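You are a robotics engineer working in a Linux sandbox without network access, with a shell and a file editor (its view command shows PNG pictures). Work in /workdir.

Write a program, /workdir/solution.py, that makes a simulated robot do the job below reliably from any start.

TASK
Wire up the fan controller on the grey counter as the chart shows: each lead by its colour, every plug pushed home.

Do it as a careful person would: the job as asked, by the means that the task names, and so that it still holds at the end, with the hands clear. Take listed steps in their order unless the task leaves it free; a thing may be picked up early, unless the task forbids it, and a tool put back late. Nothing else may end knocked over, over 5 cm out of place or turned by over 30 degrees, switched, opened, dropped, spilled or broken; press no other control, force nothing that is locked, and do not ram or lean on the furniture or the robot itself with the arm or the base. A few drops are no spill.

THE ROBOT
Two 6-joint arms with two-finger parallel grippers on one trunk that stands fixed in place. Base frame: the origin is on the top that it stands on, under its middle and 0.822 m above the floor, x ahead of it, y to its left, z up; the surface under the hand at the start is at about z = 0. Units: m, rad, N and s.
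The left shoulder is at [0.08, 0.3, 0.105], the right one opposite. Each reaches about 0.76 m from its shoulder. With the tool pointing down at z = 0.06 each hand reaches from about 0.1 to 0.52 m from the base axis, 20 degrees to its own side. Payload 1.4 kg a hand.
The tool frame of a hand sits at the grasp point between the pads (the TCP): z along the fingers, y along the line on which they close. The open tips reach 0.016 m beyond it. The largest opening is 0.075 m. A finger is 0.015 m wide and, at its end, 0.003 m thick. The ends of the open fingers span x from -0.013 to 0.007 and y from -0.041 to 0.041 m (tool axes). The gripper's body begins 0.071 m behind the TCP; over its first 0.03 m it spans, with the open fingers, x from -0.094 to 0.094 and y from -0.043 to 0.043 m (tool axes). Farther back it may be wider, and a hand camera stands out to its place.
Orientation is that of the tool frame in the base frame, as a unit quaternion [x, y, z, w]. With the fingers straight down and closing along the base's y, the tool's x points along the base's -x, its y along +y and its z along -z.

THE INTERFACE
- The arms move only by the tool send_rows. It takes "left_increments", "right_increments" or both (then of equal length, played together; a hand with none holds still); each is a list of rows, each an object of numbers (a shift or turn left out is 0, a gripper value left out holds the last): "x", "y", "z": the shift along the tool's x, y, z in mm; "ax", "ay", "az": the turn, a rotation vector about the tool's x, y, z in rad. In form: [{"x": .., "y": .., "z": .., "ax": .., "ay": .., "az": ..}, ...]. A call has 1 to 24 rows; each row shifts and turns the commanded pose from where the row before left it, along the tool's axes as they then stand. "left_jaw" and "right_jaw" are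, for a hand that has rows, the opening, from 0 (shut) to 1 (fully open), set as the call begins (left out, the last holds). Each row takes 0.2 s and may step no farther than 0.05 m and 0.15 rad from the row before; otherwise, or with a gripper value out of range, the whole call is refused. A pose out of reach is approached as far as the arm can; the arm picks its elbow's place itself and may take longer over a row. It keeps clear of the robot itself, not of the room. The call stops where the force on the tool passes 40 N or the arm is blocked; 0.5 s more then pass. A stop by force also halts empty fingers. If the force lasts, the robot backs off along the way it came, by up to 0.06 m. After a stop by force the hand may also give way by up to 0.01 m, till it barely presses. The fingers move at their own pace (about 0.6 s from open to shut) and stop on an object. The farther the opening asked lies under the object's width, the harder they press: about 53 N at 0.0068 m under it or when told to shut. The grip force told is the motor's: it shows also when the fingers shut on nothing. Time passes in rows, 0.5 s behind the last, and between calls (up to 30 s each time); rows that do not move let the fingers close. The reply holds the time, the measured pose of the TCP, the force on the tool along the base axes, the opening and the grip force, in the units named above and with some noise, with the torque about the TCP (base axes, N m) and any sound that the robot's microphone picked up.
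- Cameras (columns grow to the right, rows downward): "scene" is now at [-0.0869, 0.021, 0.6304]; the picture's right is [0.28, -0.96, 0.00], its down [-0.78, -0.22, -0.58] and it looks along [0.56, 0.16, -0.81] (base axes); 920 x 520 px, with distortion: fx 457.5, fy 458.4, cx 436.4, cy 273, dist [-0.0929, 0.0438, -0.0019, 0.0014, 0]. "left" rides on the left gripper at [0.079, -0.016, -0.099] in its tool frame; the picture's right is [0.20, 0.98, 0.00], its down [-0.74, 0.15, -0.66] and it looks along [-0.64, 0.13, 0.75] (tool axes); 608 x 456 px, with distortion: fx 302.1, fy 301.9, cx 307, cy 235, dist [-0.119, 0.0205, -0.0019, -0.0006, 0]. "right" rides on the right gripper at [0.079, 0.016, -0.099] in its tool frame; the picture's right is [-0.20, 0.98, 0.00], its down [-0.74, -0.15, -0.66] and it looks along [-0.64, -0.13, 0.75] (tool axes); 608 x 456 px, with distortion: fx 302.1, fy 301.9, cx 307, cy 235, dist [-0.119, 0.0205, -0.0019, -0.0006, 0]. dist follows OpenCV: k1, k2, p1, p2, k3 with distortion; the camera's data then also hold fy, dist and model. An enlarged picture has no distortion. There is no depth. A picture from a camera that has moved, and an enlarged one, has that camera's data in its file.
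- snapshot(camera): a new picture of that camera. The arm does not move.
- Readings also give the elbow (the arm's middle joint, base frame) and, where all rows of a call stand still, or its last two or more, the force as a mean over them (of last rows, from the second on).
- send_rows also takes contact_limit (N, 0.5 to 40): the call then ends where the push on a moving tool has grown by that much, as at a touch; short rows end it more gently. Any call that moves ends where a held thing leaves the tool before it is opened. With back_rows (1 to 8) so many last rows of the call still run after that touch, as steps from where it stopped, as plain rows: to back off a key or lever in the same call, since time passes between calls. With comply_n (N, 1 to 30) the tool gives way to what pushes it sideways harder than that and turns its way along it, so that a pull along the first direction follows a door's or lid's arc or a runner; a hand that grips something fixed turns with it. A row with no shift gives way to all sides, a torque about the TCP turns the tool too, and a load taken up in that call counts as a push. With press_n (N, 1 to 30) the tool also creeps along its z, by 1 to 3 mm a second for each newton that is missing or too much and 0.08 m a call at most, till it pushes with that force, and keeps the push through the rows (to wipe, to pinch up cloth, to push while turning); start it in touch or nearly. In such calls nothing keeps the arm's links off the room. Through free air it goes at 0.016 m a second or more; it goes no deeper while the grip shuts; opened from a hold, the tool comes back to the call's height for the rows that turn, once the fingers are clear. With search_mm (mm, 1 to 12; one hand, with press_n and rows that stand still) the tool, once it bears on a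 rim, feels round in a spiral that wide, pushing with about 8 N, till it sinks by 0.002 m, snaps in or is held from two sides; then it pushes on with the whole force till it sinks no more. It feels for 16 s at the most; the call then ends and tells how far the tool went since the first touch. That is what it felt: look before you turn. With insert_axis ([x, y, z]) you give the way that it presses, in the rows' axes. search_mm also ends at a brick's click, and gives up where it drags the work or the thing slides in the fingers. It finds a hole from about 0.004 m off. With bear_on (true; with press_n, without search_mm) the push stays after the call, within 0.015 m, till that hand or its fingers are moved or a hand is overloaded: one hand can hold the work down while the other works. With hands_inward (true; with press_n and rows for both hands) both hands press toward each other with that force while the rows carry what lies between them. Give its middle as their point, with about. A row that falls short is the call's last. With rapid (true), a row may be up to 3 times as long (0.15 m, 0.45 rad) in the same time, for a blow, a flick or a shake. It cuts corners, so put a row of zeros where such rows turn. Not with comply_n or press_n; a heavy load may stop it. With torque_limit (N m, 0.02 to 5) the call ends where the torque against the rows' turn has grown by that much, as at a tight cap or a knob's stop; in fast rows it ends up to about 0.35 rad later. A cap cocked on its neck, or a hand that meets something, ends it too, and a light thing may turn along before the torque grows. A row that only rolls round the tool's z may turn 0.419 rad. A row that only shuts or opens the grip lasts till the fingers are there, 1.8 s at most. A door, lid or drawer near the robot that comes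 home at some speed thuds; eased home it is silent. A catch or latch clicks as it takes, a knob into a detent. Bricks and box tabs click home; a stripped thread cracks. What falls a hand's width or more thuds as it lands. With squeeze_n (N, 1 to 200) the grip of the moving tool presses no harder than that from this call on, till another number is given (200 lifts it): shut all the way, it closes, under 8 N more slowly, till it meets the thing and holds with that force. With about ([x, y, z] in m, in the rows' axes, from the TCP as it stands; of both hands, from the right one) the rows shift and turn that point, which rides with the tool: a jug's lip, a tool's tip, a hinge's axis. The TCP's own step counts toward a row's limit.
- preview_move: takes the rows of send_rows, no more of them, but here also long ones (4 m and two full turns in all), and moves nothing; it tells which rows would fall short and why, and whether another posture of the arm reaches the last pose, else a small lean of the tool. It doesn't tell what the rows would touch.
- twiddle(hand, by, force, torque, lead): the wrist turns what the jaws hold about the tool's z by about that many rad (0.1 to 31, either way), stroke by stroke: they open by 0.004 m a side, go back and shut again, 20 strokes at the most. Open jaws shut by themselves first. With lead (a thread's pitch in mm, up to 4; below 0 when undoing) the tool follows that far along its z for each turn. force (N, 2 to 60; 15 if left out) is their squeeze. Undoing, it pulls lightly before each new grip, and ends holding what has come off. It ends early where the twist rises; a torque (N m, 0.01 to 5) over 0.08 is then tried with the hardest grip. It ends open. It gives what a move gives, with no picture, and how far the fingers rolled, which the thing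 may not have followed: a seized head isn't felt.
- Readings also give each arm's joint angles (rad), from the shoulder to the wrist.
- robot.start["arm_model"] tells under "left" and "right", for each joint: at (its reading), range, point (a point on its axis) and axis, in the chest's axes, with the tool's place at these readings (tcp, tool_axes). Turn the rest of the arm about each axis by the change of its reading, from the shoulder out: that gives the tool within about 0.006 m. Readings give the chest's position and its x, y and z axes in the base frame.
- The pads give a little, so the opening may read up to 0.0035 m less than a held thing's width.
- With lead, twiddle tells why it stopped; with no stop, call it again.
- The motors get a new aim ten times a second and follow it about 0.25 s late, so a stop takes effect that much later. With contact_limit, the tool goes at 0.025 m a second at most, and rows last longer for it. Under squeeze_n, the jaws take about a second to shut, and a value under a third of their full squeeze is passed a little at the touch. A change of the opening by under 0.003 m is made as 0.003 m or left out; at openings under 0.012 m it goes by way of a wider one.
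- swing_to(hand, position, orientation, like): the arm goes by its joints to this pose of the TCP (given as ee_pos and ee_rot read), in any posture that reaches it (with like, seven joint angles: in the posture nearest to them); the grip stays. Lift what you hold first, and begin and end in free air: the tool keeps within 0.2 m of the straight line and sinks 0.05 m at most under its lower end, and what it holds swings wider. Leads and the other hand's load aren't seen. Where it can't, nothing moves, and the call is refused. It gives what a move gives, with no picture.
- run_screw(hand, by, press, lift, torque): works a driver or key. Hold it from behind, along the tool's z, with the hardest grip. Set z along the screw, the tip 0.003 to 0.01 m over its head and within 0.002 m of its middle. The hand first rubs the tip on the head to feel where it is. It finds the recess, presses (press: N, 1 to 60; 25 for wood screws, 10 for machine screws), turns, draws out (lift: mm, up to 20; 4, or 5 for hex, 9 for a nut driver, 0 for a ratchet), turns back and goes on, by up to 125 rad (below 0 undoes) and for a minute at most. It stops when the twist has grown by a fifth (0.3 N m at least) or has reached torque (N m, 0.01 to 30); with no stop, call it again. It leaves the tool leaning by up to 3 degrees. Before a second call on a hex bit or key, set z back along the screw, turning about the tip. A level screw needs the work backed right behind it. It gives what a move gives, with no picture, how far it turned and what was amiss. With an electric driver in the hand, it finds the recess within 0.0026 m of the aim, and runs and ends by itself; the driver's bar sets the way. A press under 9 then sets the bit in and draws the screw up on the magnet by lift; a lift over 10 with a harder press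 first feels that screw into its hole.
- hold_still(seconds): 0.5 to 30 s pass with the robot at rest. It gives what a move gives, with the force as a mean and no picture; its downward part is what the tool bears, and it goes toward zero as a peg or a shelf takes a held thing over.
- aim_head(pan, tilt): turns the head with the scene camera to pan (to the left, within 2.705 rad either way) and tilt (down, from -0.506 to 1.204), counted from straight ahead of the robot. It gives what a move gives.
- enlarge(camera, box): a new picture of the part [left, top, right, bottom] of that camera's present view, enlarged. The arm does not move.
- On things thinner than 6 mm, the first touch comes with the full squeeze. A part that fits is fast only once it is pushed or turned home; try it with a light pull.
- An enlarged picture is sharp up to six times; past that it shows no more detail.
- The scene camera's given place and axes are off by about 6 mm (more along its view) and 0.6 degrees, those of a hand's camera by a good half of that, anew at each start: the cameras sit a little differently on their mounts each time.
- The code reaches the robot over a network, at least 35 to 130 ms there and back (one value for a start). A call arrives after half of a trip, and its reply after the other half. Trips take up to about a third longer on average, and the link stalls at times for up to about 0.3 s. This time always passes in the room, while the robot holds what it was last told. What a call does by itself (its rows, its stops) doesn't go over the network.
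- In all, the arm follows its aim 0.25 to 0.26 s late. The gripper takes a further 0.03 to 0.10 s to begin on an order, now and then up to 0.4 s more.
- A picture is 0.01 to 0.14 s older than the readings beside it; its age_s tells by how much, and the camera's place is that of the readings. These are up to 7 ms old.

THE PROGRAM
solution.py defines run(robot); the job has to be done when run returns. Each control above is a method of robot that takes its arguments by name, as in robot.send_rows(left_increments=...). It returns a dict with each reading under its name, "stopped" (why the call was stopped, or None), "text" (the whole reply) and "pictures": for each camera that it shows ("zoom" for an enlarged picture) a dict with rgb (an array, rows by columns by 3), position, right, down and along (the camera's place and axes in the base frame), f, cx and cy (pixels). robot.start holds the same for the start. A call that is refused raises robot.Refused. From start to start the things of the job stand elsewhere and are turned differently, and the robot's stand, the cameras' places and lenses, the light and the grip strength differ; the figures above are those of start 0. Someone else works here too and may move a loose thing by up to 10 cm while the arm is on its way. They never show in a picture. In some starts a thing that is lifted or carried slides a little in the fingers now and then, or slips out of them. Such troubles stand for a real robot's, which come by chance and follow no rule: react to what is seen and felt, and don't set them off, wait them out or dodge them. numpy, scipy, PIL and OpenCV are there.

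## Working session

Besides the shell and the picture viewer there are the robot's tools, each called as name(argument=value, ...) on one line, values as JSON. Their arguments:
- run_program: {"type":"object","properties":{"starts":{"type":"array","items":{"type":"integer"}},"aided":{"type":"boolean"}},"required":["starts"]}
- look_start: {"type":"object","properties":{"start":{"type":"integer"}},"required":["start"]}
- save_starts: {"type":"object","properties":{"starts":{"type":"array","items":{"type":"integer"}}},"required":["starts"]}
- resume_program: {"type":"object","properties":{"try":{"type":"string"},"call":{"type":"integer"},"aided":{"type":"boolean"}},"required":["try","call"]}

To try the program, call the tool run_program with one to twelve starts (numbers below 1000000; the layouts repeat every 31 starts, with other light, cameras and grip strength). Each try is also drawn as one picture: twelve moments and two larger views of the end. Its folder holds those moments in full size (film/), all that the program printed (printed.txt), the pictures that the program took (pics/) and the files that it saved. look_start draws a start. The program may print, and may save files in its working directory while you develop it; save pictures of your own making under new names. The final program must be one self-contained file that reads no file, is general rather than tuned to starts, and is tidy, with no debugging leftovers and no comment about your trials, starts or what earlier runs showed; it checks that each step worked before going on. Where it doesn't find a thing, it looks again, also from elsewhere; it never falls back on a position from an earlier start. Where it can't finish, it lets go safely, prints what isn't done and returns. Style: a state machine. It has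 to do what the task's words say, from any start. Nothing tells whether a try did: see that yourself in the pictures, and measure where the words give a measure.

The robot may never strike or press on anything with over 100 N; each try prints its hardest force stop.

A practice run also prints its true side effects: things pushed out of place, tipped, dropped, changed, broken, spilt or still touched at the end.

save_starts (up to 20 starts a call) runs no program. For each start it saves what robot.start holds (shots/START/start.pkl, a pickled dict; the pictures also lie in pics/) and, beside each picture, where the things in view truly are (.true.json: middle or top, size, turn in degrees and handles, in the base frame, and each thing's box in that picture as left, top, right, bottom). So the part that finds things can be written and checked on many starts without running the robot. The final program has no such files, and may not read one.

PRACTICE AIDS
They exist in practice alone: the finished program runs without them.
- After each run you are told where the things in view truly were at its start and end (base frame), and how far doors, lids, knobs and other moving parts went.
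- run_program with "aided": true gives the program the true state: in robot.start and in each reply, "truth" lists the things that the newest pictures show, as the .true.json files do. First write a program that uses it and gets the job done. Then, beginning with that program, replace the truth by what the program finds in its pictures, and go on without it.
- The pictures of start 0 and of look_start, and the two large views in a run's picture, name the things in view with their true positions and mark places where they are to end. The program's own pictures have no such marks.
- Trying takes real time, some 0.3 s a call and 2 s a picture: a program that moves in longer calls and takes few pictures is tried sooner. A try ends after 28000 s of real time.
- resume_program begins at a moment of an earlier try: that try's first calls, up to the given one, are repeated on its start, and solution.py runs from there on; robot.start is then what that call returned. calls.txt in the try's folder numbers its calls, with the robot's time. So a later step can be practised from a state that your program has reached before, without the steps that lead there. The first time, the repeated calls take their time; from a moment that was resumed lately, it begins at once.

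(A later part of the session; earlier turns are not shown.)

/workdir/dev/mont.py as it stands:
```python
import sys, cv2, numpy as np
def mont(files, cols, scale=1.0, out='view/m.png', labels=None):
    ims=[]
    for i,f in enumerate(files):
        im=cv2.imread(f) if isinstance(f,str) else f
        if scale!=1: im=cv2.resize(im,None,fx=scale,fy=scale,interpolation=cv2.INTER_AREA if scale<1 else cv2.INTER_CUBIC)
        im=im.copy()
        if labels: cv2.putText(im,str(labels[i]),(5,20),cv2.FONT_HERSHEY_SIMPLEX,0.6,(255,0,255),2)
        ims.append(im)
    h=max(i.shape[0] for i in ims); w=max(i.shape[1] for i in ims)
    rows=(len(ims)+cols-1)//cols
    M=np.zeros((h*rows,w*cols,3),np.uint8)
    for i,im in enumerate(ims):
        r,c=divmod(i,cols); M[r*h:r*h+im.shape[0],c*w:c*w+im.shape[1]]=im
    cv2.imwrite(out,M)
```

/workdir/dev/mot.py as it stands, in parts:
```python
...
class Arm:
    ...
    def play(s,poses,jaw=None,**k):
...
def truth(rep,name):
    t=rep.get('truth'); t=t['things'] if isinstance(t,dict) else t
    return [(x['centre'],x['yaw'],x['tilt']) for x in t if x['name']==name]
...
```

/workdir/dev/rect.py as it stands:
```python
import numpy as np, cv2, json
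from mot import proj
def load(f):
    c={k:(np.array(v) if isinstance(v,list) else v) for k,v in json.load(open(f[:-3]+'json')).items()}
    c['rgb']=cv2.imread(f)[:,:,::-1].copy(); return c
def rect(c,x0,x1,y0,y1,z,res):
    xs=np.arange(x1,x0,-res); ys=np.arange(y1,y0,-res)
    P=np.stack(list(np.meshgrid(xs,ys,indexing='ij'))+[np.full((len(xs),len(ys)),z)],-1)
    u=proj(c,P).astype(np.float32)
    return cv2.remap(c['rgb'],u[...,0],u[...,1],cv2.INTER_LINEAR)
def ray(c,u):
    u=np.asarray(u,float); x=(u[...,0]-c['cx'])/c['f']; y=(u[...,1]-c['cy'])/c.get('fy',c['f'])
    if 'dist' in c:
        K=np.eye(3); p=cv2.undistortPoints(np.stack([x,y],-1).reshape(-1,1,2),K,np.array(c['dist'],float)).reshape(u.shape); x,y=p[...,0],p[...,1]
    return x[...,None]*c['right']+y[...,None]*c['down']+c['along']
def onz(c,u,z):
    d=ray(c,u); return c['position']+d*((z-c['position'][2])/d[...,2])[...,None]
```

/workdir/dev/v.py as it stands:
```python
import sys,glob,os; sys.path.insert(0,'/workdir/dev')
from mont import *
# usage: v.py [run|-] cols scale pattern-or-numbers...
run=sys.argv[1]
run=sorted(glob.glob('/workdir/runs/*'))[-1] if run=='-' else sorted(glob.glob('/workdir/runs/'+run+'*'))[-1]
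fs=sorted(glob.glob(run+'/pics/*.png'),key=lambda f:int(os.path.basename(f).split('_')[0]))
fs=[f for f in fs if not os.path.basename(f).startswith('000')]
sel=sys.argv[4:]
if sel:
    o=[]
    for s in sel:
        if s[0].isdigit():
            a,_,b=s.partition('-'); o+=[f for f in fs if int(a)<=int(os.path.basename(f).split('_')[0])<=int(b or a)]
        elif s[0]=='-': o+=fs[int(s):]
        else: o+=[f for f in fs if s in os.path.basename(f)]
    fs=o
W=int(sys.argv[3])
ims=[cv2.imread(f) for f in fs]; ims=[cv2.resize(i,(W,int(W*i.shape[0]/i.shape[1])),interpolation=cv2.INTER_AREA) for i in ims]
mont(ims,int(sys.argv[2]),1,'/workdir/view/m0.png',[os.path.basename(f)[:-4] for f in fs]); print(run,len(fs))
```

View /workdir/view/a.png

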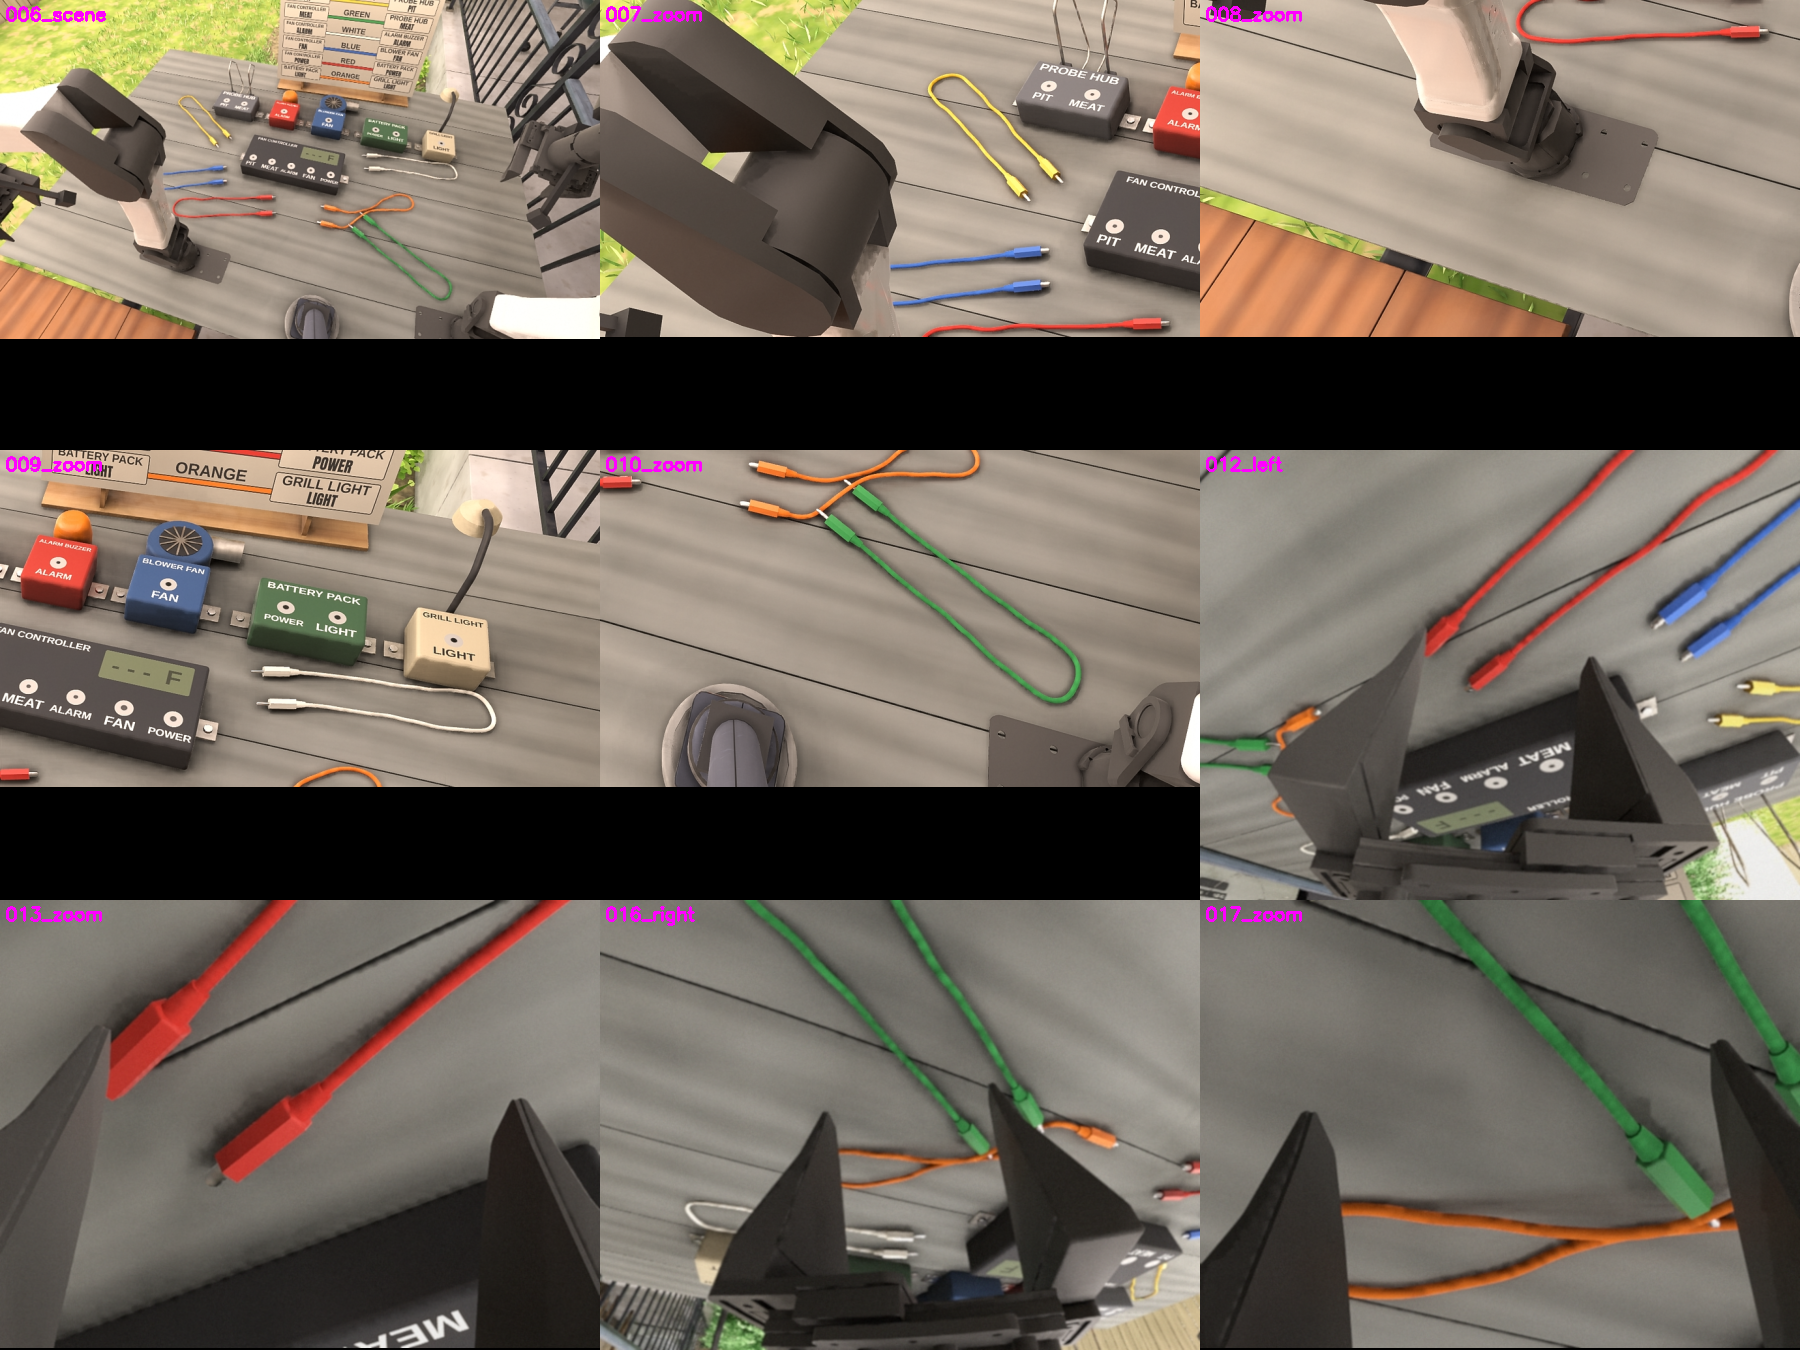

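View /workdir/view/m0.png

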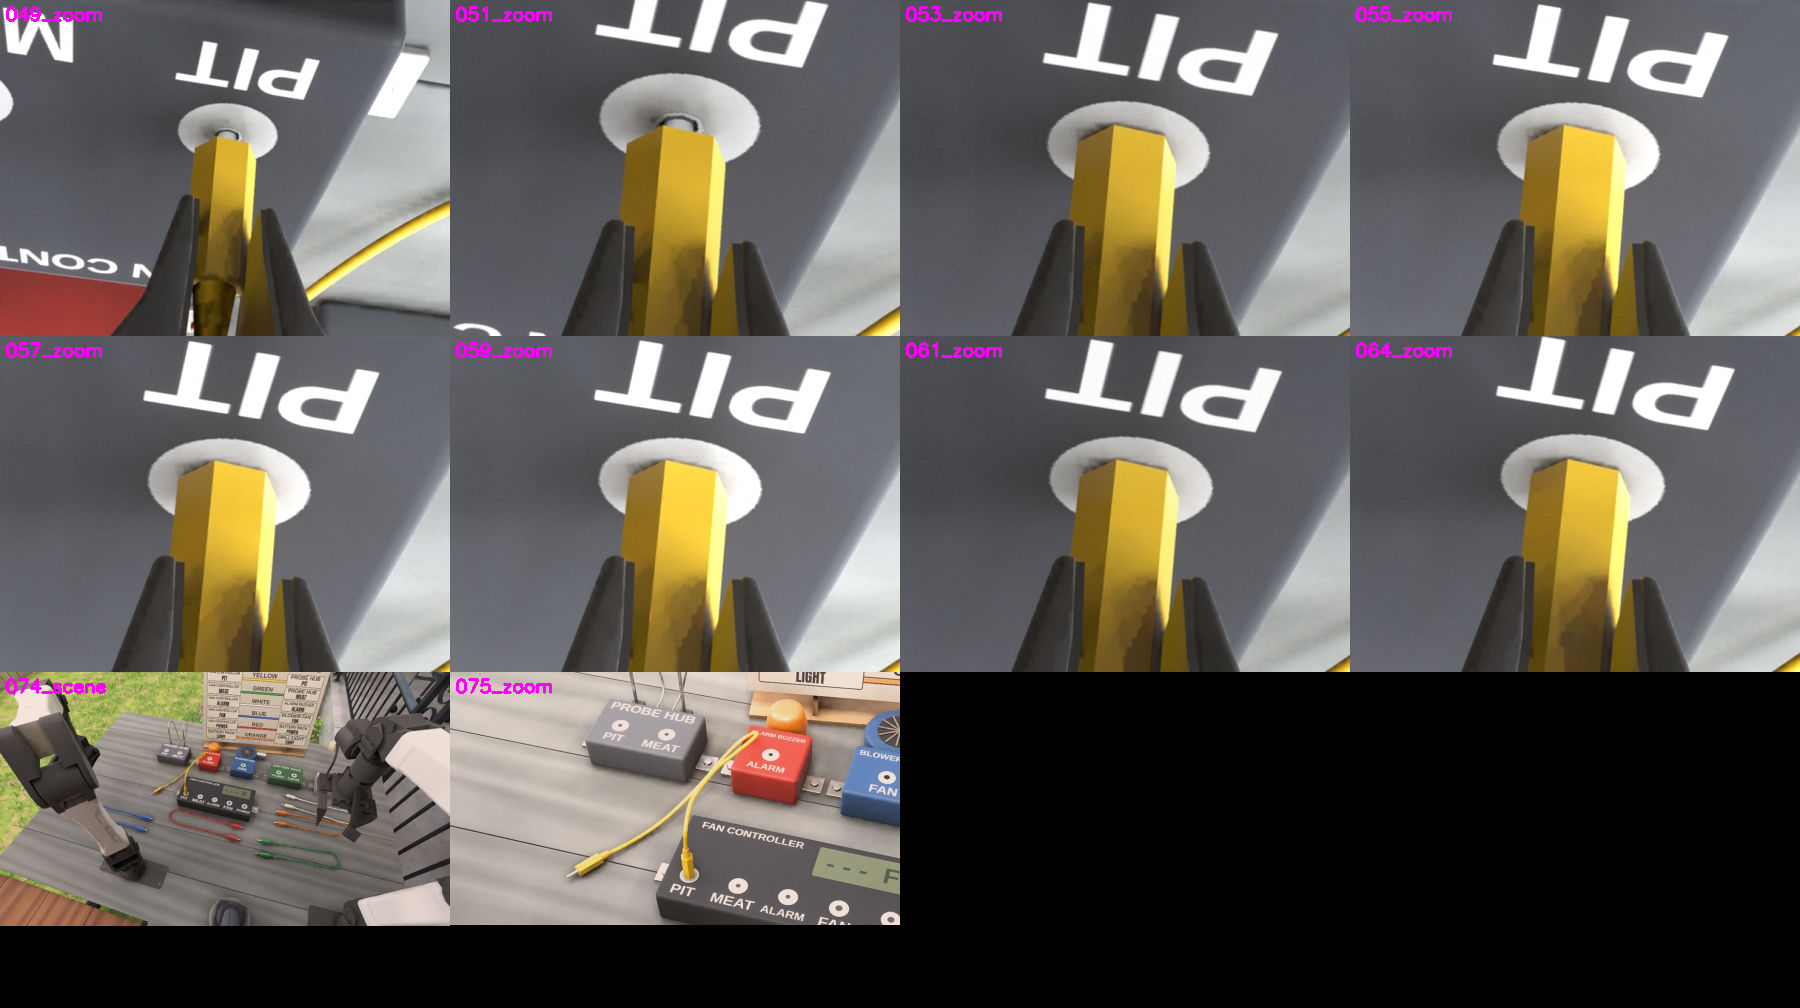

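```bash
cd /workdir; ls runs/0{04,05,06,07,08,09,10,11,12}_start0/pics | grep -v json | tr '\n' ' '; python - <<'E'
import sys; sys.path.insert(0,'dev')
from mont import *
import glob
fs=sorted(glob.glob('runs/016_*/pics/013_zoom.png'))+sorted(glob.glob('runs/016_*/pics/017_zoom.png'))
mont(fs,4,0.75,'view/m0.png',[f[9:17] for f in fs])
E
python dev/v.py 014 3 600 >/dev/null; cp view/m0.png view/a.png; python - <<'E'
import sys; sys.path.insert(0,'/workdir/dev')
from mont import *
import glob
fs=sorted(glob.glob('runs/016_*/pics/013_zoom.png'))+sorted(glob.glob('runs/016_*/pics/017_zoom.png'))
mont(fs,4,0.75,'view/m0.png',[f[9:17] for f in fs])
E
```

```text
runs/004_start0/pics: 000_left.png 000_right.png 000_scene.png 001_zoom.png 002_zoom.png 003_zoom.png 004_zoom.png 005_zoom.png 006_zoom.png 008_left.png 014_scene.png 015_right.png  runs/005_start0/pics: 000_left.png 000_right.png 000_scene.png 039_scene.png 041_scene.png 042_zoom.png 044_zoom.png 047_scene.png  runs/006_start0/pics: 000_left.png 000_right.png 000_scene.png 002_left.png 003_scene.png 005_left.png 006_zoom.png 008_left.png 009_zoom.png 010_scene.png 011_zoom.png  runs/007_start0/pics: 000_left.png 000_right.png 000_scene.png 020_zoom.png 023_zoom.png 025_zoom.png 026_scene.png 027_zoom.png 029_scene.png 030_zoom.png 031_left.png 032_zoom.png  runs/008_start0/pics: 000_left.png 000_right.png 000_scene.png 006_zoom.png 011_scene.png 012_zoom.png 013_left.png 014_zoom.png 016_right.png  runs/009_start0/pics: 018_right.png 020_zoom.png 025_zoom.png 030_zoom.png 039_zoom.png 040_right.png  runs/010_start0/pics: 000_left.png 000_right.png 000_scene.png 012_right.png 015_right.png 018_right.png 022_right.png 025_right.png 028_zoom.png  runs/011_start0/pics: 013_right.png 016_right.png 018_right.png 021_right.png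 023_right.png 025_right.png 029_zoom.png  runs/012_start0/pics: 014_right.png 017_right.png 019_right.png 021_right.png 024_right.png 026_right.png 028_right.png 030_right.png 035_zoom.png 036_left.png 037_scene.png 
```

View /workdir/view/m0.png

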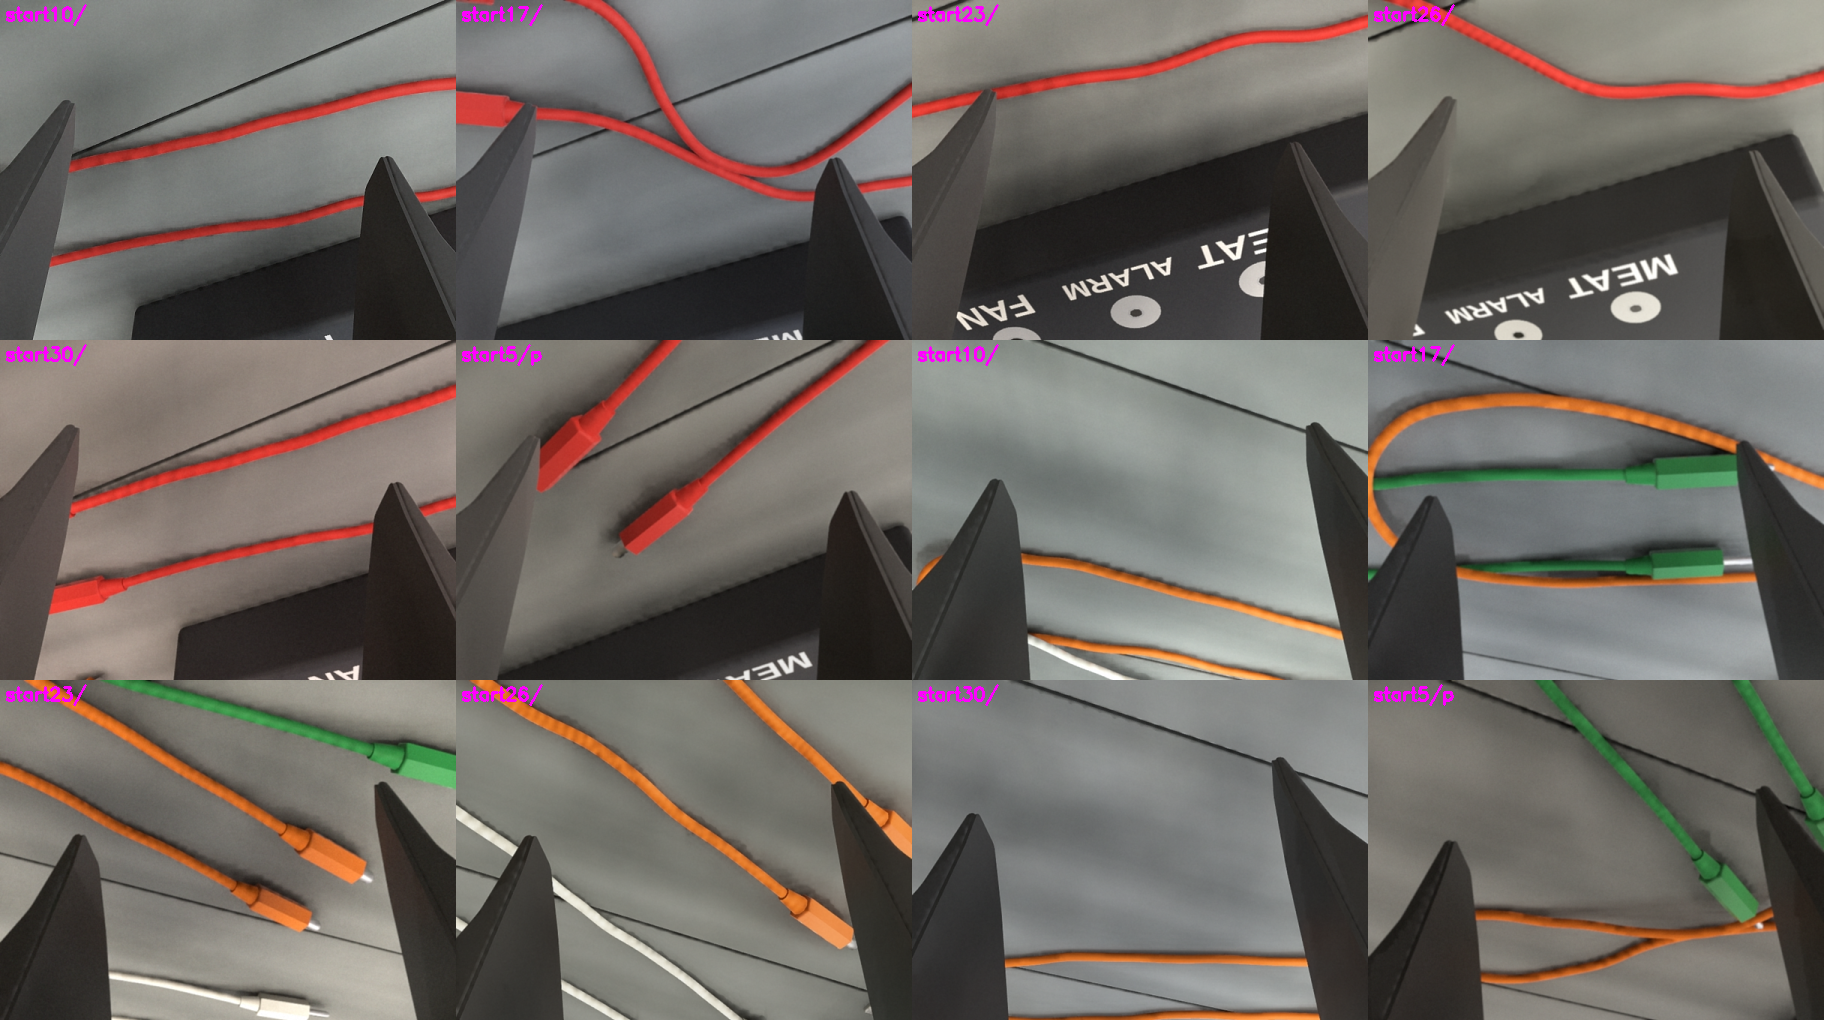

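View /workdir/view/a.png

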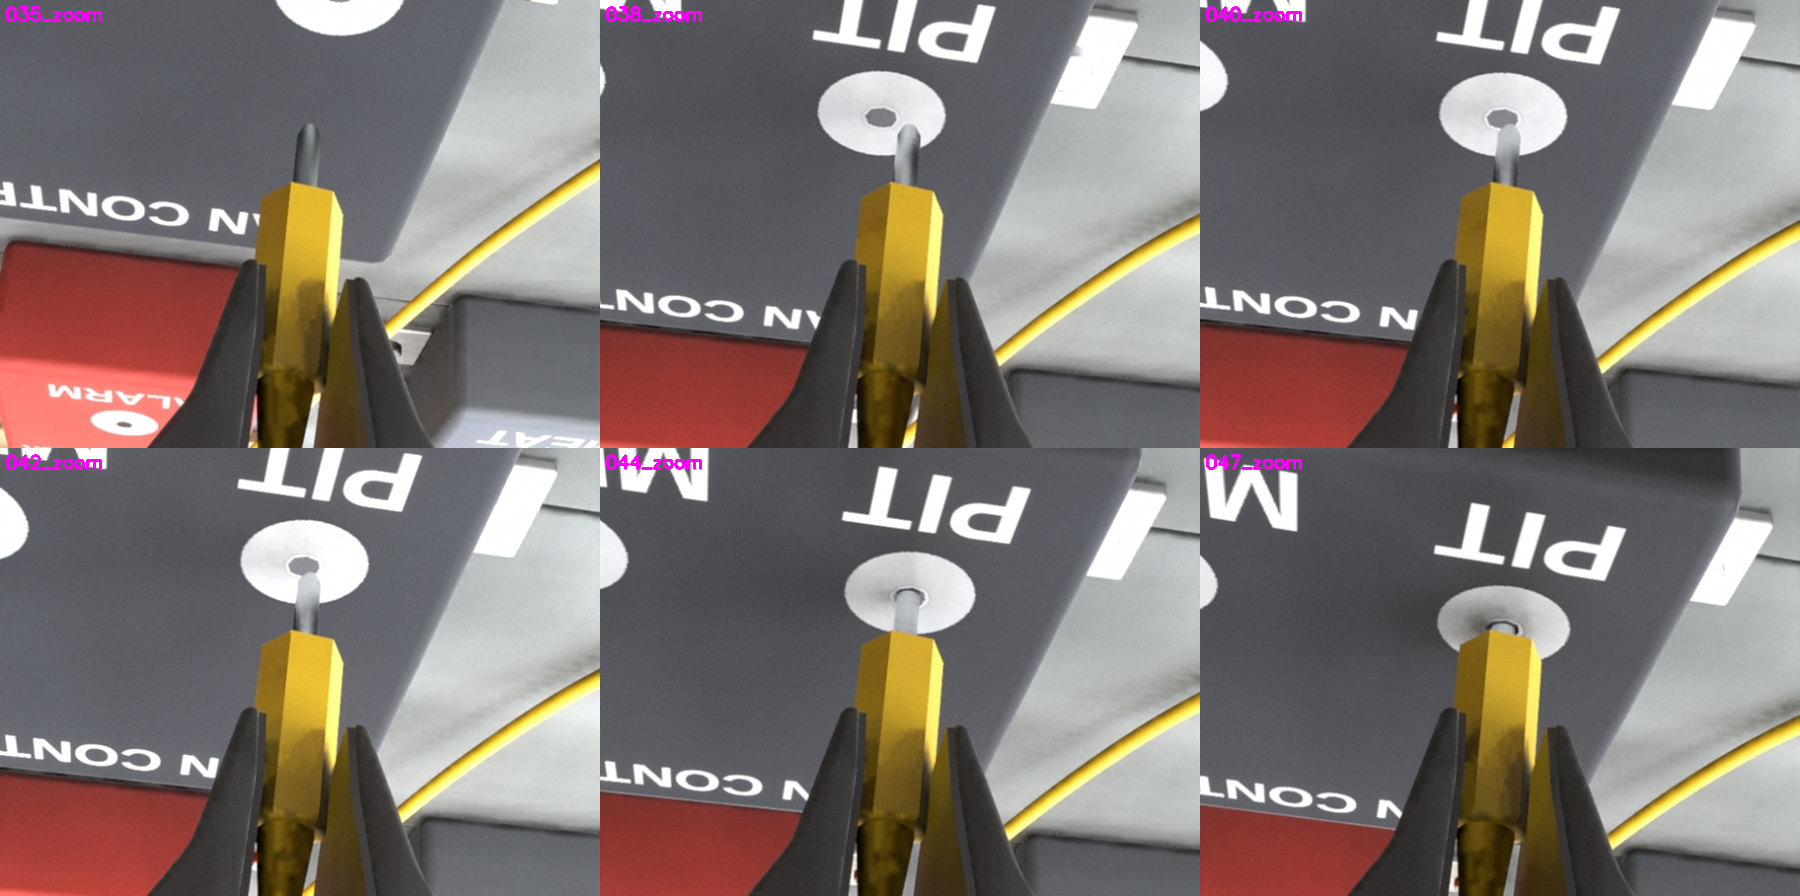

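```bash
cd /workdir; python - <<'E'
import sys,glob,json; sys.path.insert(0,'dev')
from rect import *
import collections
t=json.load(open('shots/0/pics/000_scene.true.json')) if glob.glob('shots/0/pics/000_scene.true.json') else None
print(glob.glob('shots/1/*'),glob.glob('shots/1/pics/*'))
t=json.load(open(glob.glob('shots/1/pics/*scene*.true.json')[0])); print(type(t), (t if isinstance(t,list) else t['things'])[:3])
S=collections.defaultdict(list); G=[]
for d in glob.glob('shots/*'):
    f=glob.glob(d+'/pics/*scene.png')[0]; c=load(f); t=json.load(open(f[:-3]+'true.json')); t=t if isinstance(t,list) else t['things']
    top=rect(c,0.1,0.45,-0.2,0.2,0,0.004).reshape(-1,3).astype(float); g=np.median(top,0); G.append(g)
    im=c['rgb']/g*g.mean()
    for x in t:
        if x['name'].endswith('plug') and 'box' in x:
            b=x['box']; u=(int(round((b[0]+b[2])/2)),int(round((b[1]+b[3])/2)))
            if not(0<=u[0]<920 and 0<=u[1]<520): continue
            h=cv2.cvtColor((im[u[1],u[0]]/255).astype(np.float32).reshape(1,1,3),cv2.COLOR_RGB2HSV)[0,0]
            S[x['name']].append([(h[0]+60)%360-60,h[1],h[2],h[2]*255/g.mean()])
G=np.array(G); print('table',G.min(0),G.max(0),(G/G.mean(1,keepdims=True)).min(0),(G/G.mean(1,keepdims=True)).max(0))
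for k,v in S.items():
    v=np.array(v); 
    if k!='white plug': v=v[v[:,1]>0.3]
    print(k,len(v),np.percentile(v,[0,5,50,95,100],axis=0).T.round(2).tolist())
E
```

```text
['shots/1/start.pkl', 'shots/1/pics'] ['shots/1/pics/000_scene.png', 'shots/1/pics/000_left.json', 'shots/1/pics/000_left.png', 'shots/1/pics/000_scene.json', 'shots/1/pics/000_scene.true.json', 'shots/1/pics/000_right.true.json', 'shots/1/pics/000_right.png', 'shots/1/pics/000_left.true.json', 'shots/1/pics/000_right.json']
<class 'dict'> [{'name': 'yellow lead', 'centre': [0.324, 0.489, 0.002], 'corners': [[0.388, 0.399, 0.006], [0.301, 0.579, 0.002], [0.268, 0.562, 0.002], [0.348, 0.381, 0.006]], 'top_z': 0.006, 'box': [251, 211, 356, 235]}, {'name': 'yellow plug', 'centre': [0.358, 0.359, 0.006], 'size': [0.012, 0.012, 0.052], 'yaw': -156.0, 'tilt': 90, 'foot_top_z': [0.0, 0.012], 'box': [354, 225, 381, 232]}, {'name': 'yellow plug', 'centre': [0.398, 0.377, 0.006], 'size': [0.012, 0.012, 0.052], 'yaw': 24.0, 'tilt': 90, 'foot_top_z': [0.0, 0.012], 'box': [356, 209, 383, 215]}]
table [121. 116. 109.] [181. 177. 170.] [0.9071 0.9977 0.8993] [1.0983 1.0342 1.0821]
yellow plug 65 [[43.5, 43.93, 49.92, 62.61, 67.63], [0.35, 0.42, 0.59, 0.77, 0.79], [0.46, 0.7, 0.92, 1.01, 1.03], [0.71, 1.34, 1.62, 1.86, 1.92]]
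green plug 72 [[75.71, 132.58, 134.73, 136.39, 137.53], [0.43, 0.47, 0.54, 0.62, 0.66], [0.41, 0.48, 0.61, 0.76, 0.84], [0.84, 0.88, 1.12, 1.29, 1.41]]
white plug 72 [[-60.0, -31.81, 31.65, 262.6, 293.12], [0.0, 0.01, 0.04, 0.08, 0.13], [0.55, 0.66, 0.92, 1.03, 1.06], [1.08, 1.22, 1.65, 1.89, 1.94]]
blue plug 58 [[217.05, 221.01, 222.68, 224.24, 225.2], [0.38, 0.5, 0.6, 0.71, 0.73], [0.31, 0.55, 0.82, 0.99, 1.04], [0.65, 1.03, 1.48, 1.82, 1.88]]
red plug 72 [[-0.72, 0.2, 1.39, 2.97, 3.27], [0.52, 0.58, 0.66, 0.76, 0.81], [0.61, 0.67, 0.89, 0.99, 0.99], [1.23, 1.32, 1.56, 1.76, 1.81]]
orange plug 11 [[24.53, 24.57, 26.06, 28.82, 29.23], [0.59, 0.61, 0.66, 0.75, 0.75], [0.89, 0.89, 0.96, 0.99, 1.0], [1.45, 1.49, 1.66, 1.86, 1.87]]
```

```bash
mkdir -p /workdir/dev/parts; cd /workdir
cat > dev/parts/20_vision.py <<'E'


# --------------------------------------------------------------------------- pictures

class View:
    """A picture with its pinhole camera."""

    def __init__(self, rgb, origin, axes, focal, centre):
        self.rgb, self.origin, self.axes = rgb, np.array(origin, float), np.array(axes, float)
        self.focal, self.centre = float(focal), np.array(centre, float)

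    @classmethod
    def of(cls, picture):
        return cls(np.asarray(picture["rgb"], np.float32), picture["position"],
                   [picture["right"], picture["down"], picture["along"]],
                   picture["f"], (picture["cx"], picture["cy"]))

    def project(self, points):
        local = (np.asarray(points, float) - self.origin) @ self.axes.T
        return self.centre + self.focal * local[..., :2] / np.maximum(local[..., 2:], 1e-3)

    def ray(self, pixels):
        flat = (np.asarray(pixels, float) - self.centre) / self.focal
        return unit(flat @ self.axes[:2] + self.axes[2])

    def at_height(self, pixels, height):
        ray = self.ray(pixels)
        return self.origin + ray * (height - self.origin[2]) / np.minimum(ray[..., 2:], -1e-3)

    def scale(self, point):
        """Pixels to a metre at this point."""
        return self.focal / max((point - self.origin) @ self.axes[2], 0.02)

    def shows(self, points, border=0):
        pixels = self.project(points)
        return np.all((pixels > border) & (pixels < np.array(self.rgb.shape[1::-1]) - border), axis=-1)

    def colour_map(self, colour, grey):
        """How much each pixel looks like that lead (0 to 1); grey is the counter's colour in this camera."""
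        rgb = cv2.GaussianBlur(self.rgb, (0, 0), 0.7) / grey.astype(np.float32)
        hue, saturation, value = cv2.split(cv2.cvtColor(rgb, cv2.COLOR_RGB2HSV))
        if colour == "white":
            return ramp(rgb.min(axis=2), 1.12, 1.38) * ramp(saturation, 0.30, 0.20)
        low, high = HUES[colour]
        hue = (hue + 60) % 360 - 60
        return (ramp(hue, low - 4, low + 2) * ramp(hue, high + 4, high - 2)
                * ramp(saturation, 0.22, 0.45) * ramp(value, 0.2, 0.4))

    def edge_map(self, floor=0.035):
        """Edge tensors (xx, xy, yy) that reach 1 on any clear edge, faint or strong."""
        image = cv2.GaussianBlur(np.sqrt(self.rgb + 10), (0, 0), 1.2)
        dx, dy = (cv2.Sobel(image, cv2.CV_32F, i, 1 - i, scale=0.125) for i in (1, 0))
        tensor = np.dstack([(a * b).mean(axis=2) for a, b in ((dx, dx), (dx, dy), (dy, dy))])
        strongest = cv2.dilate(tensor[..., 0] + tensor[..., 2], np.ones((7, 7), np.uint8))
        return tensor / (strongest + floor ** 2)[..., None]


def sample(image, pixels):
    flat = pixels.reshape(len(pixels), -1, 2).astype(np.float32)
    return cv2.remap(image, flat, None, cv2.INTER_LINEAR).reshape(pixels.shape[:-1] + image.shape[2:])


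def widen(edges, sigma):
    """An edge map whose edges are felt from farther off."""
    return cv2.GaussianBlur(edges, (0, 0), sigma) * np.hypot(1, sigma / 1.2) if sigma else edges


def edge_support(edges, starts, ends, count):
    """Mean edge strength along image segments, counting only edges that run along them."""
    steps = (np.arange(count)[:, None] + 0.5) / count
    tensor = sample(edges, starts[..., None, :] + (ends - starts)[..., None, :] * steps).mean(axis=-2)
    dx, dy = np.moveaxis(unit(ends - starts), -1, 0)
    return tensor[..., 0] * dy * dy - 2 * tensor[..., 1] * dx * dy + tensor[..., 2] * dx * dx


def climb(score, start, spread, rounds=10, count=160):
    """Cross-entropy search for the parameters with the highest score."""
    random = np.random.default_rng(1)
    best = mean = np.array(start, float)
    spread = np.array(spread, float)
    shape, top = np.eye(len(mean)), -np.inf
    for _ in range(rounds):
        steps = random.standard_normal((count, len(mean))) @ np.linalg.cholesky(shape).T
        trials = np.vstack([best, mean, mean + steps * spread])
        scores = score(trials)
        order = np.argsort(-scores)[:count // 7]
        best, top = trials[order[0]], scores[order[0]]
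        offsets = (trials[order] - mean) / spread
        shape = 0.25 * shape + 0.75 * offsets.T @ offsets / len(order) + 1e-10 * np.eye(len(mean))
        mean = trials[order].mean(axis=0)
    return best, top


# --------------------------------------------------------------------------- plugs in pictures

def facing_frame(view, centres, axes):
    """Unit vectors across a plug: one sideways in the picture, one toward the camera."""
    side = unit(np.cross(axes, view.origin - centres))
    return side, np.cross(side, axes)


def outline_score(view, mask, centres, axes, gap):
    """How well plug bodies (axes point to the pin) fill a colour map, with gap metres of play."""
    side, toward = facing_frame(view, centres, axes)
    slant = np.sum(axes * unit(view.origin - centres), axis=1)[:, None]
    stretch = 1 / np.sqrt(np.maximum(1 - slant ** 2, 0.15))
    along, cap = np.linspace(-1, 1, 6) * (BODY / 2 - 0.002), np.array([-0.7, 0, 0.7])

    def colour(lengthwise, across, depth=0.0):
        lengthwise, across, depth = (np.broadcast_to(part, np.broadcast(lengthwise, across, depth, slant).shape)
                                     for part in (lengthwise, across, depth))
        points = (centres[:, None] + lengthwise[..., None] * axes[:, None]
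                  + across[..., None] * side[:, None] + depth[..., None] * toward[:, None])
        return sample(mask, view.project(points)).mean(axis=1)

    def end(sign, shift):
        bulge = -sign * np.sign(slant) * np.sqrt(1 - cap ** 2) * RADIUS
        return sign * (BODY / 2 + shift * stretch), cap * RADIUS, bulge

    flanks = [colour(along, sign * (RADIUS - gap)) - colour(along, sign * (RADIUS + gap)) for sign in (1, -1)]
    front = colour(*end(1, -gap)) - colour(*end(1, gap))
    shoulders = colour(*end(-1, -gap)) - sum(colour(-BODY / 2 - (gap + 0.002) * stretch, sign * (RADIUS + 0.0003))
                                             for sign in (1, -1)) / 2
    tail = colour(-BODY / 2 - np.array([0.004, 0.008, 0.012, 0.016]), 0.0)
    nose = colour(BODY / 2 + RADIUS * abs(slant) * stretch + np.array([0.004, 0.008]), 0.0)
    return (1.5 * sum(flanks) + 1.5 * front + shoulders + 1.5 * tail + colour(along, 0.0) - 0.7 * nose) / 8


def direction(heading, rise):
    return np.stack([np.cos(heading) * np.cos(rise), np.sin(heading) * np.cos(rise), np.sin(rise)], axis=-1)


def find_plugs(view, mask, resting_place, depth_doubt=0.002):
    """All plug-shaped parts of a colour map, best first, as (score, centre, axis).

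    resting_place(pixel) tells where a plug seen at that pixel would lie.
    """
    thickness = cv2.distanceTransform((mask > 0.4).astype(np.uint8), cv2.DIST_L2, 5)
    smooth = cv2.GaussianBlur(thickness, (0, 0), 1.5)
    rows, columns = np.nonzero((smooth >= cv2.dilate(smooth, np.ones((5, 5), np.uint8))) & (thickness > 2))
    seeds = []
    for index in np.argsort(-thickness[rows, columns]):
        place = resting_place(np.array([columns[index], rows[index]]))
        if place is None or not 0.0031 < thickness[rows[index], columns[index]] / view.scale(place) < 0.011:
            continue
        if len(seeds) < 40 and all(norm(place - other) > 0.009 for other in seeds):
            seeds.append(place)
    heading, rise, shift = (grid.ravel() for grid in np.meshgrid(
        np.radians(np.arange(0, 360, 10)), [0, -0.6, -1.1], np.linspace(-0.009, 0.009, 7)))
    found = []
    for seed in seeds:
        axes = direction(heading, rise)
        centres = seed + shift[:, None] * axes
        scores = outline_score(view, mask, centres, axes, 0.002) + 0.05 * rise
        best = scores.argmax()
        if scores[best] < 0.45:
            continue
        basis = np.vstack([view.axes[:2], unit(seed - view.origin)])

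        def score(trials, gap):
            return (outline_score(view, mask, centres[best] + trials[:, :3] @ basis, direction(*trials[:, 3:].T), gap)
                    - 0.01 * (trials[:, 2] / depth_doubt) ** 2 - 0.08 * abs(trials[:, 4]))

        pose = [0, 0, 0, heading[best], rise[best]]
        pose, _ = climb(lambda t: score(t, 0.0014), pose, [0.002, 0.002, depth_doubt, 0.12, 0.2], 6, 100)
        value = score(pose[None], 0.0018)[0]
        pose, _ = climb(lambda t: score(t, 0.0007), pose, [0.0007, 0.0007, depth_doubt / 2, 0.04, 0.1], 6, 100)
        found.append((value, centres[best] + pose[:3] @ basis, direction(*pose[3:])))
    found.sort(key=lambda plug: -plug[0])
    distinct = []
    for plug in found:
        if all(norm(view.project(plug[1]) - view.project(other[1])) > 0.0095 * view.scale(plug[1])
               for other in distinct):
            distinct.append(plug)
    return distinct
E
cat > dev/parts/00_head.py <<'E'
"""Wires the fan controller: both plugs of each lead are picked up, stood upright in the fingers and pushed home."""
from dataclasses import dataclass

import cv2
import numpy as np
from numpy.linalg import norm
from scipy.spatial.transform import Rotation

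# Leads: hue range in degrees, and the plug's measures.
HUES = {"red": (-14, 12), "orange": (17, 36), "yellow": (41, 68), "green": (115, 160), "blue": (205, 240)}
PIN_LENGTH = {"yellow": 0.014, "green": 0.014, "white": 0.014, "blue": 0.010, "red": 0.010, "orange": 0.010}
PIN_RADIUS = {"yellow": 0.00175, "green": 0.00175, "white": 0.00175, "blue": 0.00275, "red": 0.00275, "orange": 0.00275}
BODY, RADIUS, CORNER_RADIUS = 0.028, 0.0056, 0.006

UP = np.array([0.0, 0.0, 1.0])


def unit(vectors):
    return vectors / np.maximum(norm(vectors, axis=-1, keepdims=True), 1e-12)


def ramp(values, zero, one):
    return np.clip((values - zero) / (one - zero), 0, 1)


def wrap(angle):
    return (angle + np.pi) % (2 * np.pi) - np.pi
E
cat > dev/build.sh <<'E'
#!/bin/bash
cd /workdir; cat dev/parts/*.py > dev/sol.py
E
chmod +x dev/build.sh; dev/build.sh
cat > dev/t2.py <<'E'
import sys,glob,pickle,time; sys.path.insert(0,'/workdir/dev')
from sol import *
from rect import load
from mont import mont
ims=[]
for d in sorted(glob.glob('/workdir/runs/016_*')):
    T=pickle.load(open(d+'/truth.pkl','rb'))
    vs=[View.of(load(d+'/pics/%03d_zoom.png'%i)) for i in (7,8,9,10)]
    f=vs[0].focal
    lo=np.min([-v.centre/v.focal for v in vs],0); hi=np.max([(np.array(v.rgb.shape[1::-1])-v.centre)/v.focal for v in vs],0)
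    size=((hi-lo)*f).astype(int); M=np.zeros((size[1],size[0],3),np.float32)
    for v in vs:
        s=f/v.focal; A=np.array([[s,0,-lo[0]*f-s*v.centre[0]],[0,s,-lo[1]*f-s*v.centre[1]]])
        cv2.warpAffine(v.rgb,A,tuple(size),M,borderMode=cv2.BORDER_TRANSPARENT)
    V=View(M,vs[0].origin,vs[0].axes,f,-lo*f)
    g=np.stack(np.meshgrid(np.linspace(0.1,0.45,40),np.linspace(-0.2,0.2,40),[0]),-1).reshape(-1,1,3)
    grey=np.median(sample(M,V.project(g))[:,0],0)
    im=M[:,:,::-1].astype(np.uint8).copy(); print(d[-8:],size,round(f),grey)
    def rest(u):
        p=V.at_height(u,0.006); return p if 0<p[0]<0.5 and -0.4<p[1]<0.65 else None
    for c in PIN_LENGTH:
        t0=time.time(); P=find_plugs(V,V.colour_map(c,grey),rest)
        tr=[x['centre'] for x in T if x['name']==c+' plug']; s=''
        for sc,p,a in P:
            q=p+a*(PIN_LENGTH[c]-0.01)/2
            e=min([np.array(t)-q for t in tr],key=norm) if tr else np.ones(3)
            s+=' | %.2f r%d e%s'%(sc,np.degrees(np.arcsin(a[2])),(e[:2]*1000).round().astype(int))
            u=V.project([p,p+a*0.03]).astype(int); cv2.arrowedLine(im,tuple(u[0]),tuple(u[1]),(255,0,255),2)
        print('  ',c,'%.1fs'%(time.time()-t0),s)
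    ims.append(cv2.resize(im,(900,int(900*im.shape[0]/im.shape[1])),interpolation=cv2.INTER_AREA))
mont(ims,2,1,'/workdir/view/m0.png')
E
python dev/t2.py
```

```text
_start10 [1755 1036] 1098 [183.2913 186.1776 177.9113]
   yellow 0.2s  | 0.62 r-21 e[-6 -9] | 0.61 r-21 e[-3 -7]
   green 0.1s  | 1.00 r3 e[-2 -1] | 1.00 r2 e[-2 -1]
   white 0.3s  | 0.91 r6 e[-5 -2] | 0.89 r6 e[-5 -1] | 0.75 r-49 e[  37 -353] | 0.70 r-48 e[  32 -304]
   blue 0.1s  | 0.94 r21 e[-4 -3] | 0.93 r6 e[-2 -3]
   red 0.1s  | 1.00 r-2 e[-3 -2] | 1.00 r-3 e[-2 -1]
   orange 0.1s  | 0.87 r0 e[1000 1000] | 0.85 r1 e[1000 1000] | 0.60 r0 e[1000 1000] | 0.56 r0 e[1000 1000]
_start17 [1763 1037] 1102 [153.0333 152.583  150.3141]
   yellow 0.1s  | 0.82 r0 e[-5 -8] | 0.79 r-1 e[-6 -8] | 0.60 r-18 e[-11 -24]
   green 0.1s  | 0.98 r0 e[-7 -6] | 0.97 r-14 e[-7 -6]
   white 0.3s  | 0.98 r-6 e[-7 -7] | 0.93 r-31 e[-8 -6] | 0.61 r14 e[ 319 -492] | 0.49 r9 e[  -7 -668]
   blue 0.1s  | 1.00 r0 e[-5 -6] | 1.00 r0 e[-4 -5]
   red 0.1s  | 0.97 r0 e[-6 -6] | 0.94 r0 e[-7 -5] | 0.78 r-37 e[-78 -85] | 0.75 r23 e[-62 -74] | 0.57 r-29 e[ -97 -149]
   orange 0.2s  | 1.00 r-1 e[1000 1000] | 1.00 r-5 e[1000 1000] | 0.69 r-17 e[1000 1000] | 0.59 r0 e[1000 1000] | 0.55 r-31 e[1000 1000] | 0.53 r-51 e[1000 1000] | 0.50 r-56 e[1000 1000] | 0.47 r-57 e[1000 1000]
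_start23 [1754 1035] 1097 [159.3589 151.4278 139.4662]
   yellow 0.1s  | 0.88 r-8 e[-14 -17] | 0.88 r6 e[-10 -15]
   green 0.1s  | 1.00 r-7 e[-12 -14] | 0.98 r-7 e[-14 -14]
   white 0.4s  | 1.00 r-3 e[-13 -14] | 0.98 r-4 e[-13 -14] | 0.86 r0 e[-74 159] | 0.75 r-7 e[-73 108] | 0.74 r-1 e[-83 102] | 0.59 r-37 e[-80 133] | 0.58 r-53 e[  50 -317] | 0.58 r13 e[-70 138] | 0.57 r-53 e[  44 -250] | 0.55 r-52 e[  39 -306] | 0.53 r6 e[ 287 -493] | 0.53 r-54 e[  51 -263] | 0.49 r-4 e[ 290 -481] | 0.48 r0 e[ 289 -447]
   blue 0.1s  | 1.00 r0 e[-10 -12] | 1.00 r-2 e[-10 -11] | 0.54 r18 e[ 132 -179]
   red 0.1s  | 1.00 r-8 e[-11 -12] | 1.00 r-1 e[-11 -13] | 0.54 r1 e[ -30 -172]
   orange 0.1s  | 1.00 r-2 e[1000 1000] | 1.00 r0 e[1000 1000] | 0.55 r21 e[1000 1000] | 0.51 r-55 e[1000 1000]
_start26 [1762 1037] 1102 [147.8227 149.1675 139.4724]
   yellow 0.1s  | 0.86 r3 e[  8 -10] | 0.85 r3 e[  7 -11]
   green 0.1s  | 1.00 r0 e[ 1 -3] | 0.99 r0 e[ 1 -4]
   white 0.2s  | 0.97 r5 e[ 1 -7] | 0.67 r0 e[-84 210] | 0.50 r-3 e[  13 -586]
   blue 0.1s  | 1.00 r0 e[ 7 -6] | 0.99 r0 e[ 6 -7] | 0.63 r-32 e[ 16 -91]
   red 0.1s  | 0.99 r-6 e[ 4 -5] | 0.99 r-3 e[ 4 -5] | 0.57 r-19 e[ -69 -206] | 0.55 r-56 e[-345 -134] | 0.52 r0 e[ -68 -166]
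   orange 0.1s  | 1.00 r1 e[1000 1000] | 1.00 r1 e[1000 1000] | 0.61 r0 e[1000 1000] | 0.59 r0 e[1000 1000] | 0.58 r-34 e[1000 1000]
_start30 [1755 1034] 1098 [122.1473 117.6767 110.6578]
   yellow 0.0s 
   green 0.1s  | 1.00 r2 e[7 0] | 1.00 r2 e[6 0]
   white 0.3s  | 0.99 r0 e[8 2] | 0.99 r-1 e[9 3] | 0.79 r-46 e[  84 -366] | 0.74 r-42 e[  86 -312] | 0.60 r-50 e[  77 -256] | 0.57 r0 e[ 333 -407] | 0.56 r-52 e[  49 -223] | 0.51 r-3 e[  16 -613] | 0.43 r0 e[  88 -261]
   blue 0.1s  | 0.92 r-34 e[3 5]
   red 0.1s  | 1.00 r-7 e[7 2] | 1.00 r-6 e[6 1]
   orange 0.1s  | 1.00 r-2 e[1000 1000] | 1.00 r-5 e[1000 1000] | 0.58 r-18 e[1000 1000] | 0.55 r2 e[1000 1000] | 0.51 r-49 e[1000 1000]
6_start5 [1749 1033] 1097 [159.1831 145.914  131.7292]
   yellow 0.2s  | 0.72 r5 e[8 4] | 0.59 r6 e[-103 -158] | 0.57 r-38 e[-10 -17] | 0.56 r0 e[-26 -49] | 0.52 r-21 e[-33 -60] | 0.50 r-21 e[-60 -85] | 0.50 r-16 e[-20 -39] | 0.50 r0 e[-60 -96]
   green 0.1s  | 1.00 r3 e[6 6] | 1.00 r2 e[6 6]
   white 0.3s  | 0.86 r0 e[5 6] | 0.77 r-33 e[9 4] | 0.62 r-37 e[ 60 -60] | 0.49 r0 e[ 336 -689]
   blue 0.1s  | 1.00 r-6 e[9 7] | 1.00 r0 e[9 7]
   red 0.1s  | 1.00 r-1 e[7 7] | 0.99 r-2 e[7 8] | 0.51 r-59 e[ 18 -31] | 0.46 r-58 e[ 23 -42]
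   orange 0.4s  | 1.00 r0 e[1000 1000] | 1.00 r-2 e[1000 1000] | 0.78 r5 e[1000 1000] | 0.64 r0 e[1000 1000] | 0.62 r0 e[1000 1000] | 0.60 r-32 e[1000 1000] | 0.59 r6 e[1000 1000] | 0.59 r0 e[1000 1000] | 0.55 r0 e[1000 1000] | 0.53 r-38 e[1000 1000] | 0.52 r-56 e[1000 1000] | 0.52 r-51 e[1000 1000] | 0.52 r-33 e[1000 1000] | 0.50 r-52 e[1000 1000] | 0.50 r-52 e[1000 1000] | 0.50 r-2 e[1000 1000]
```

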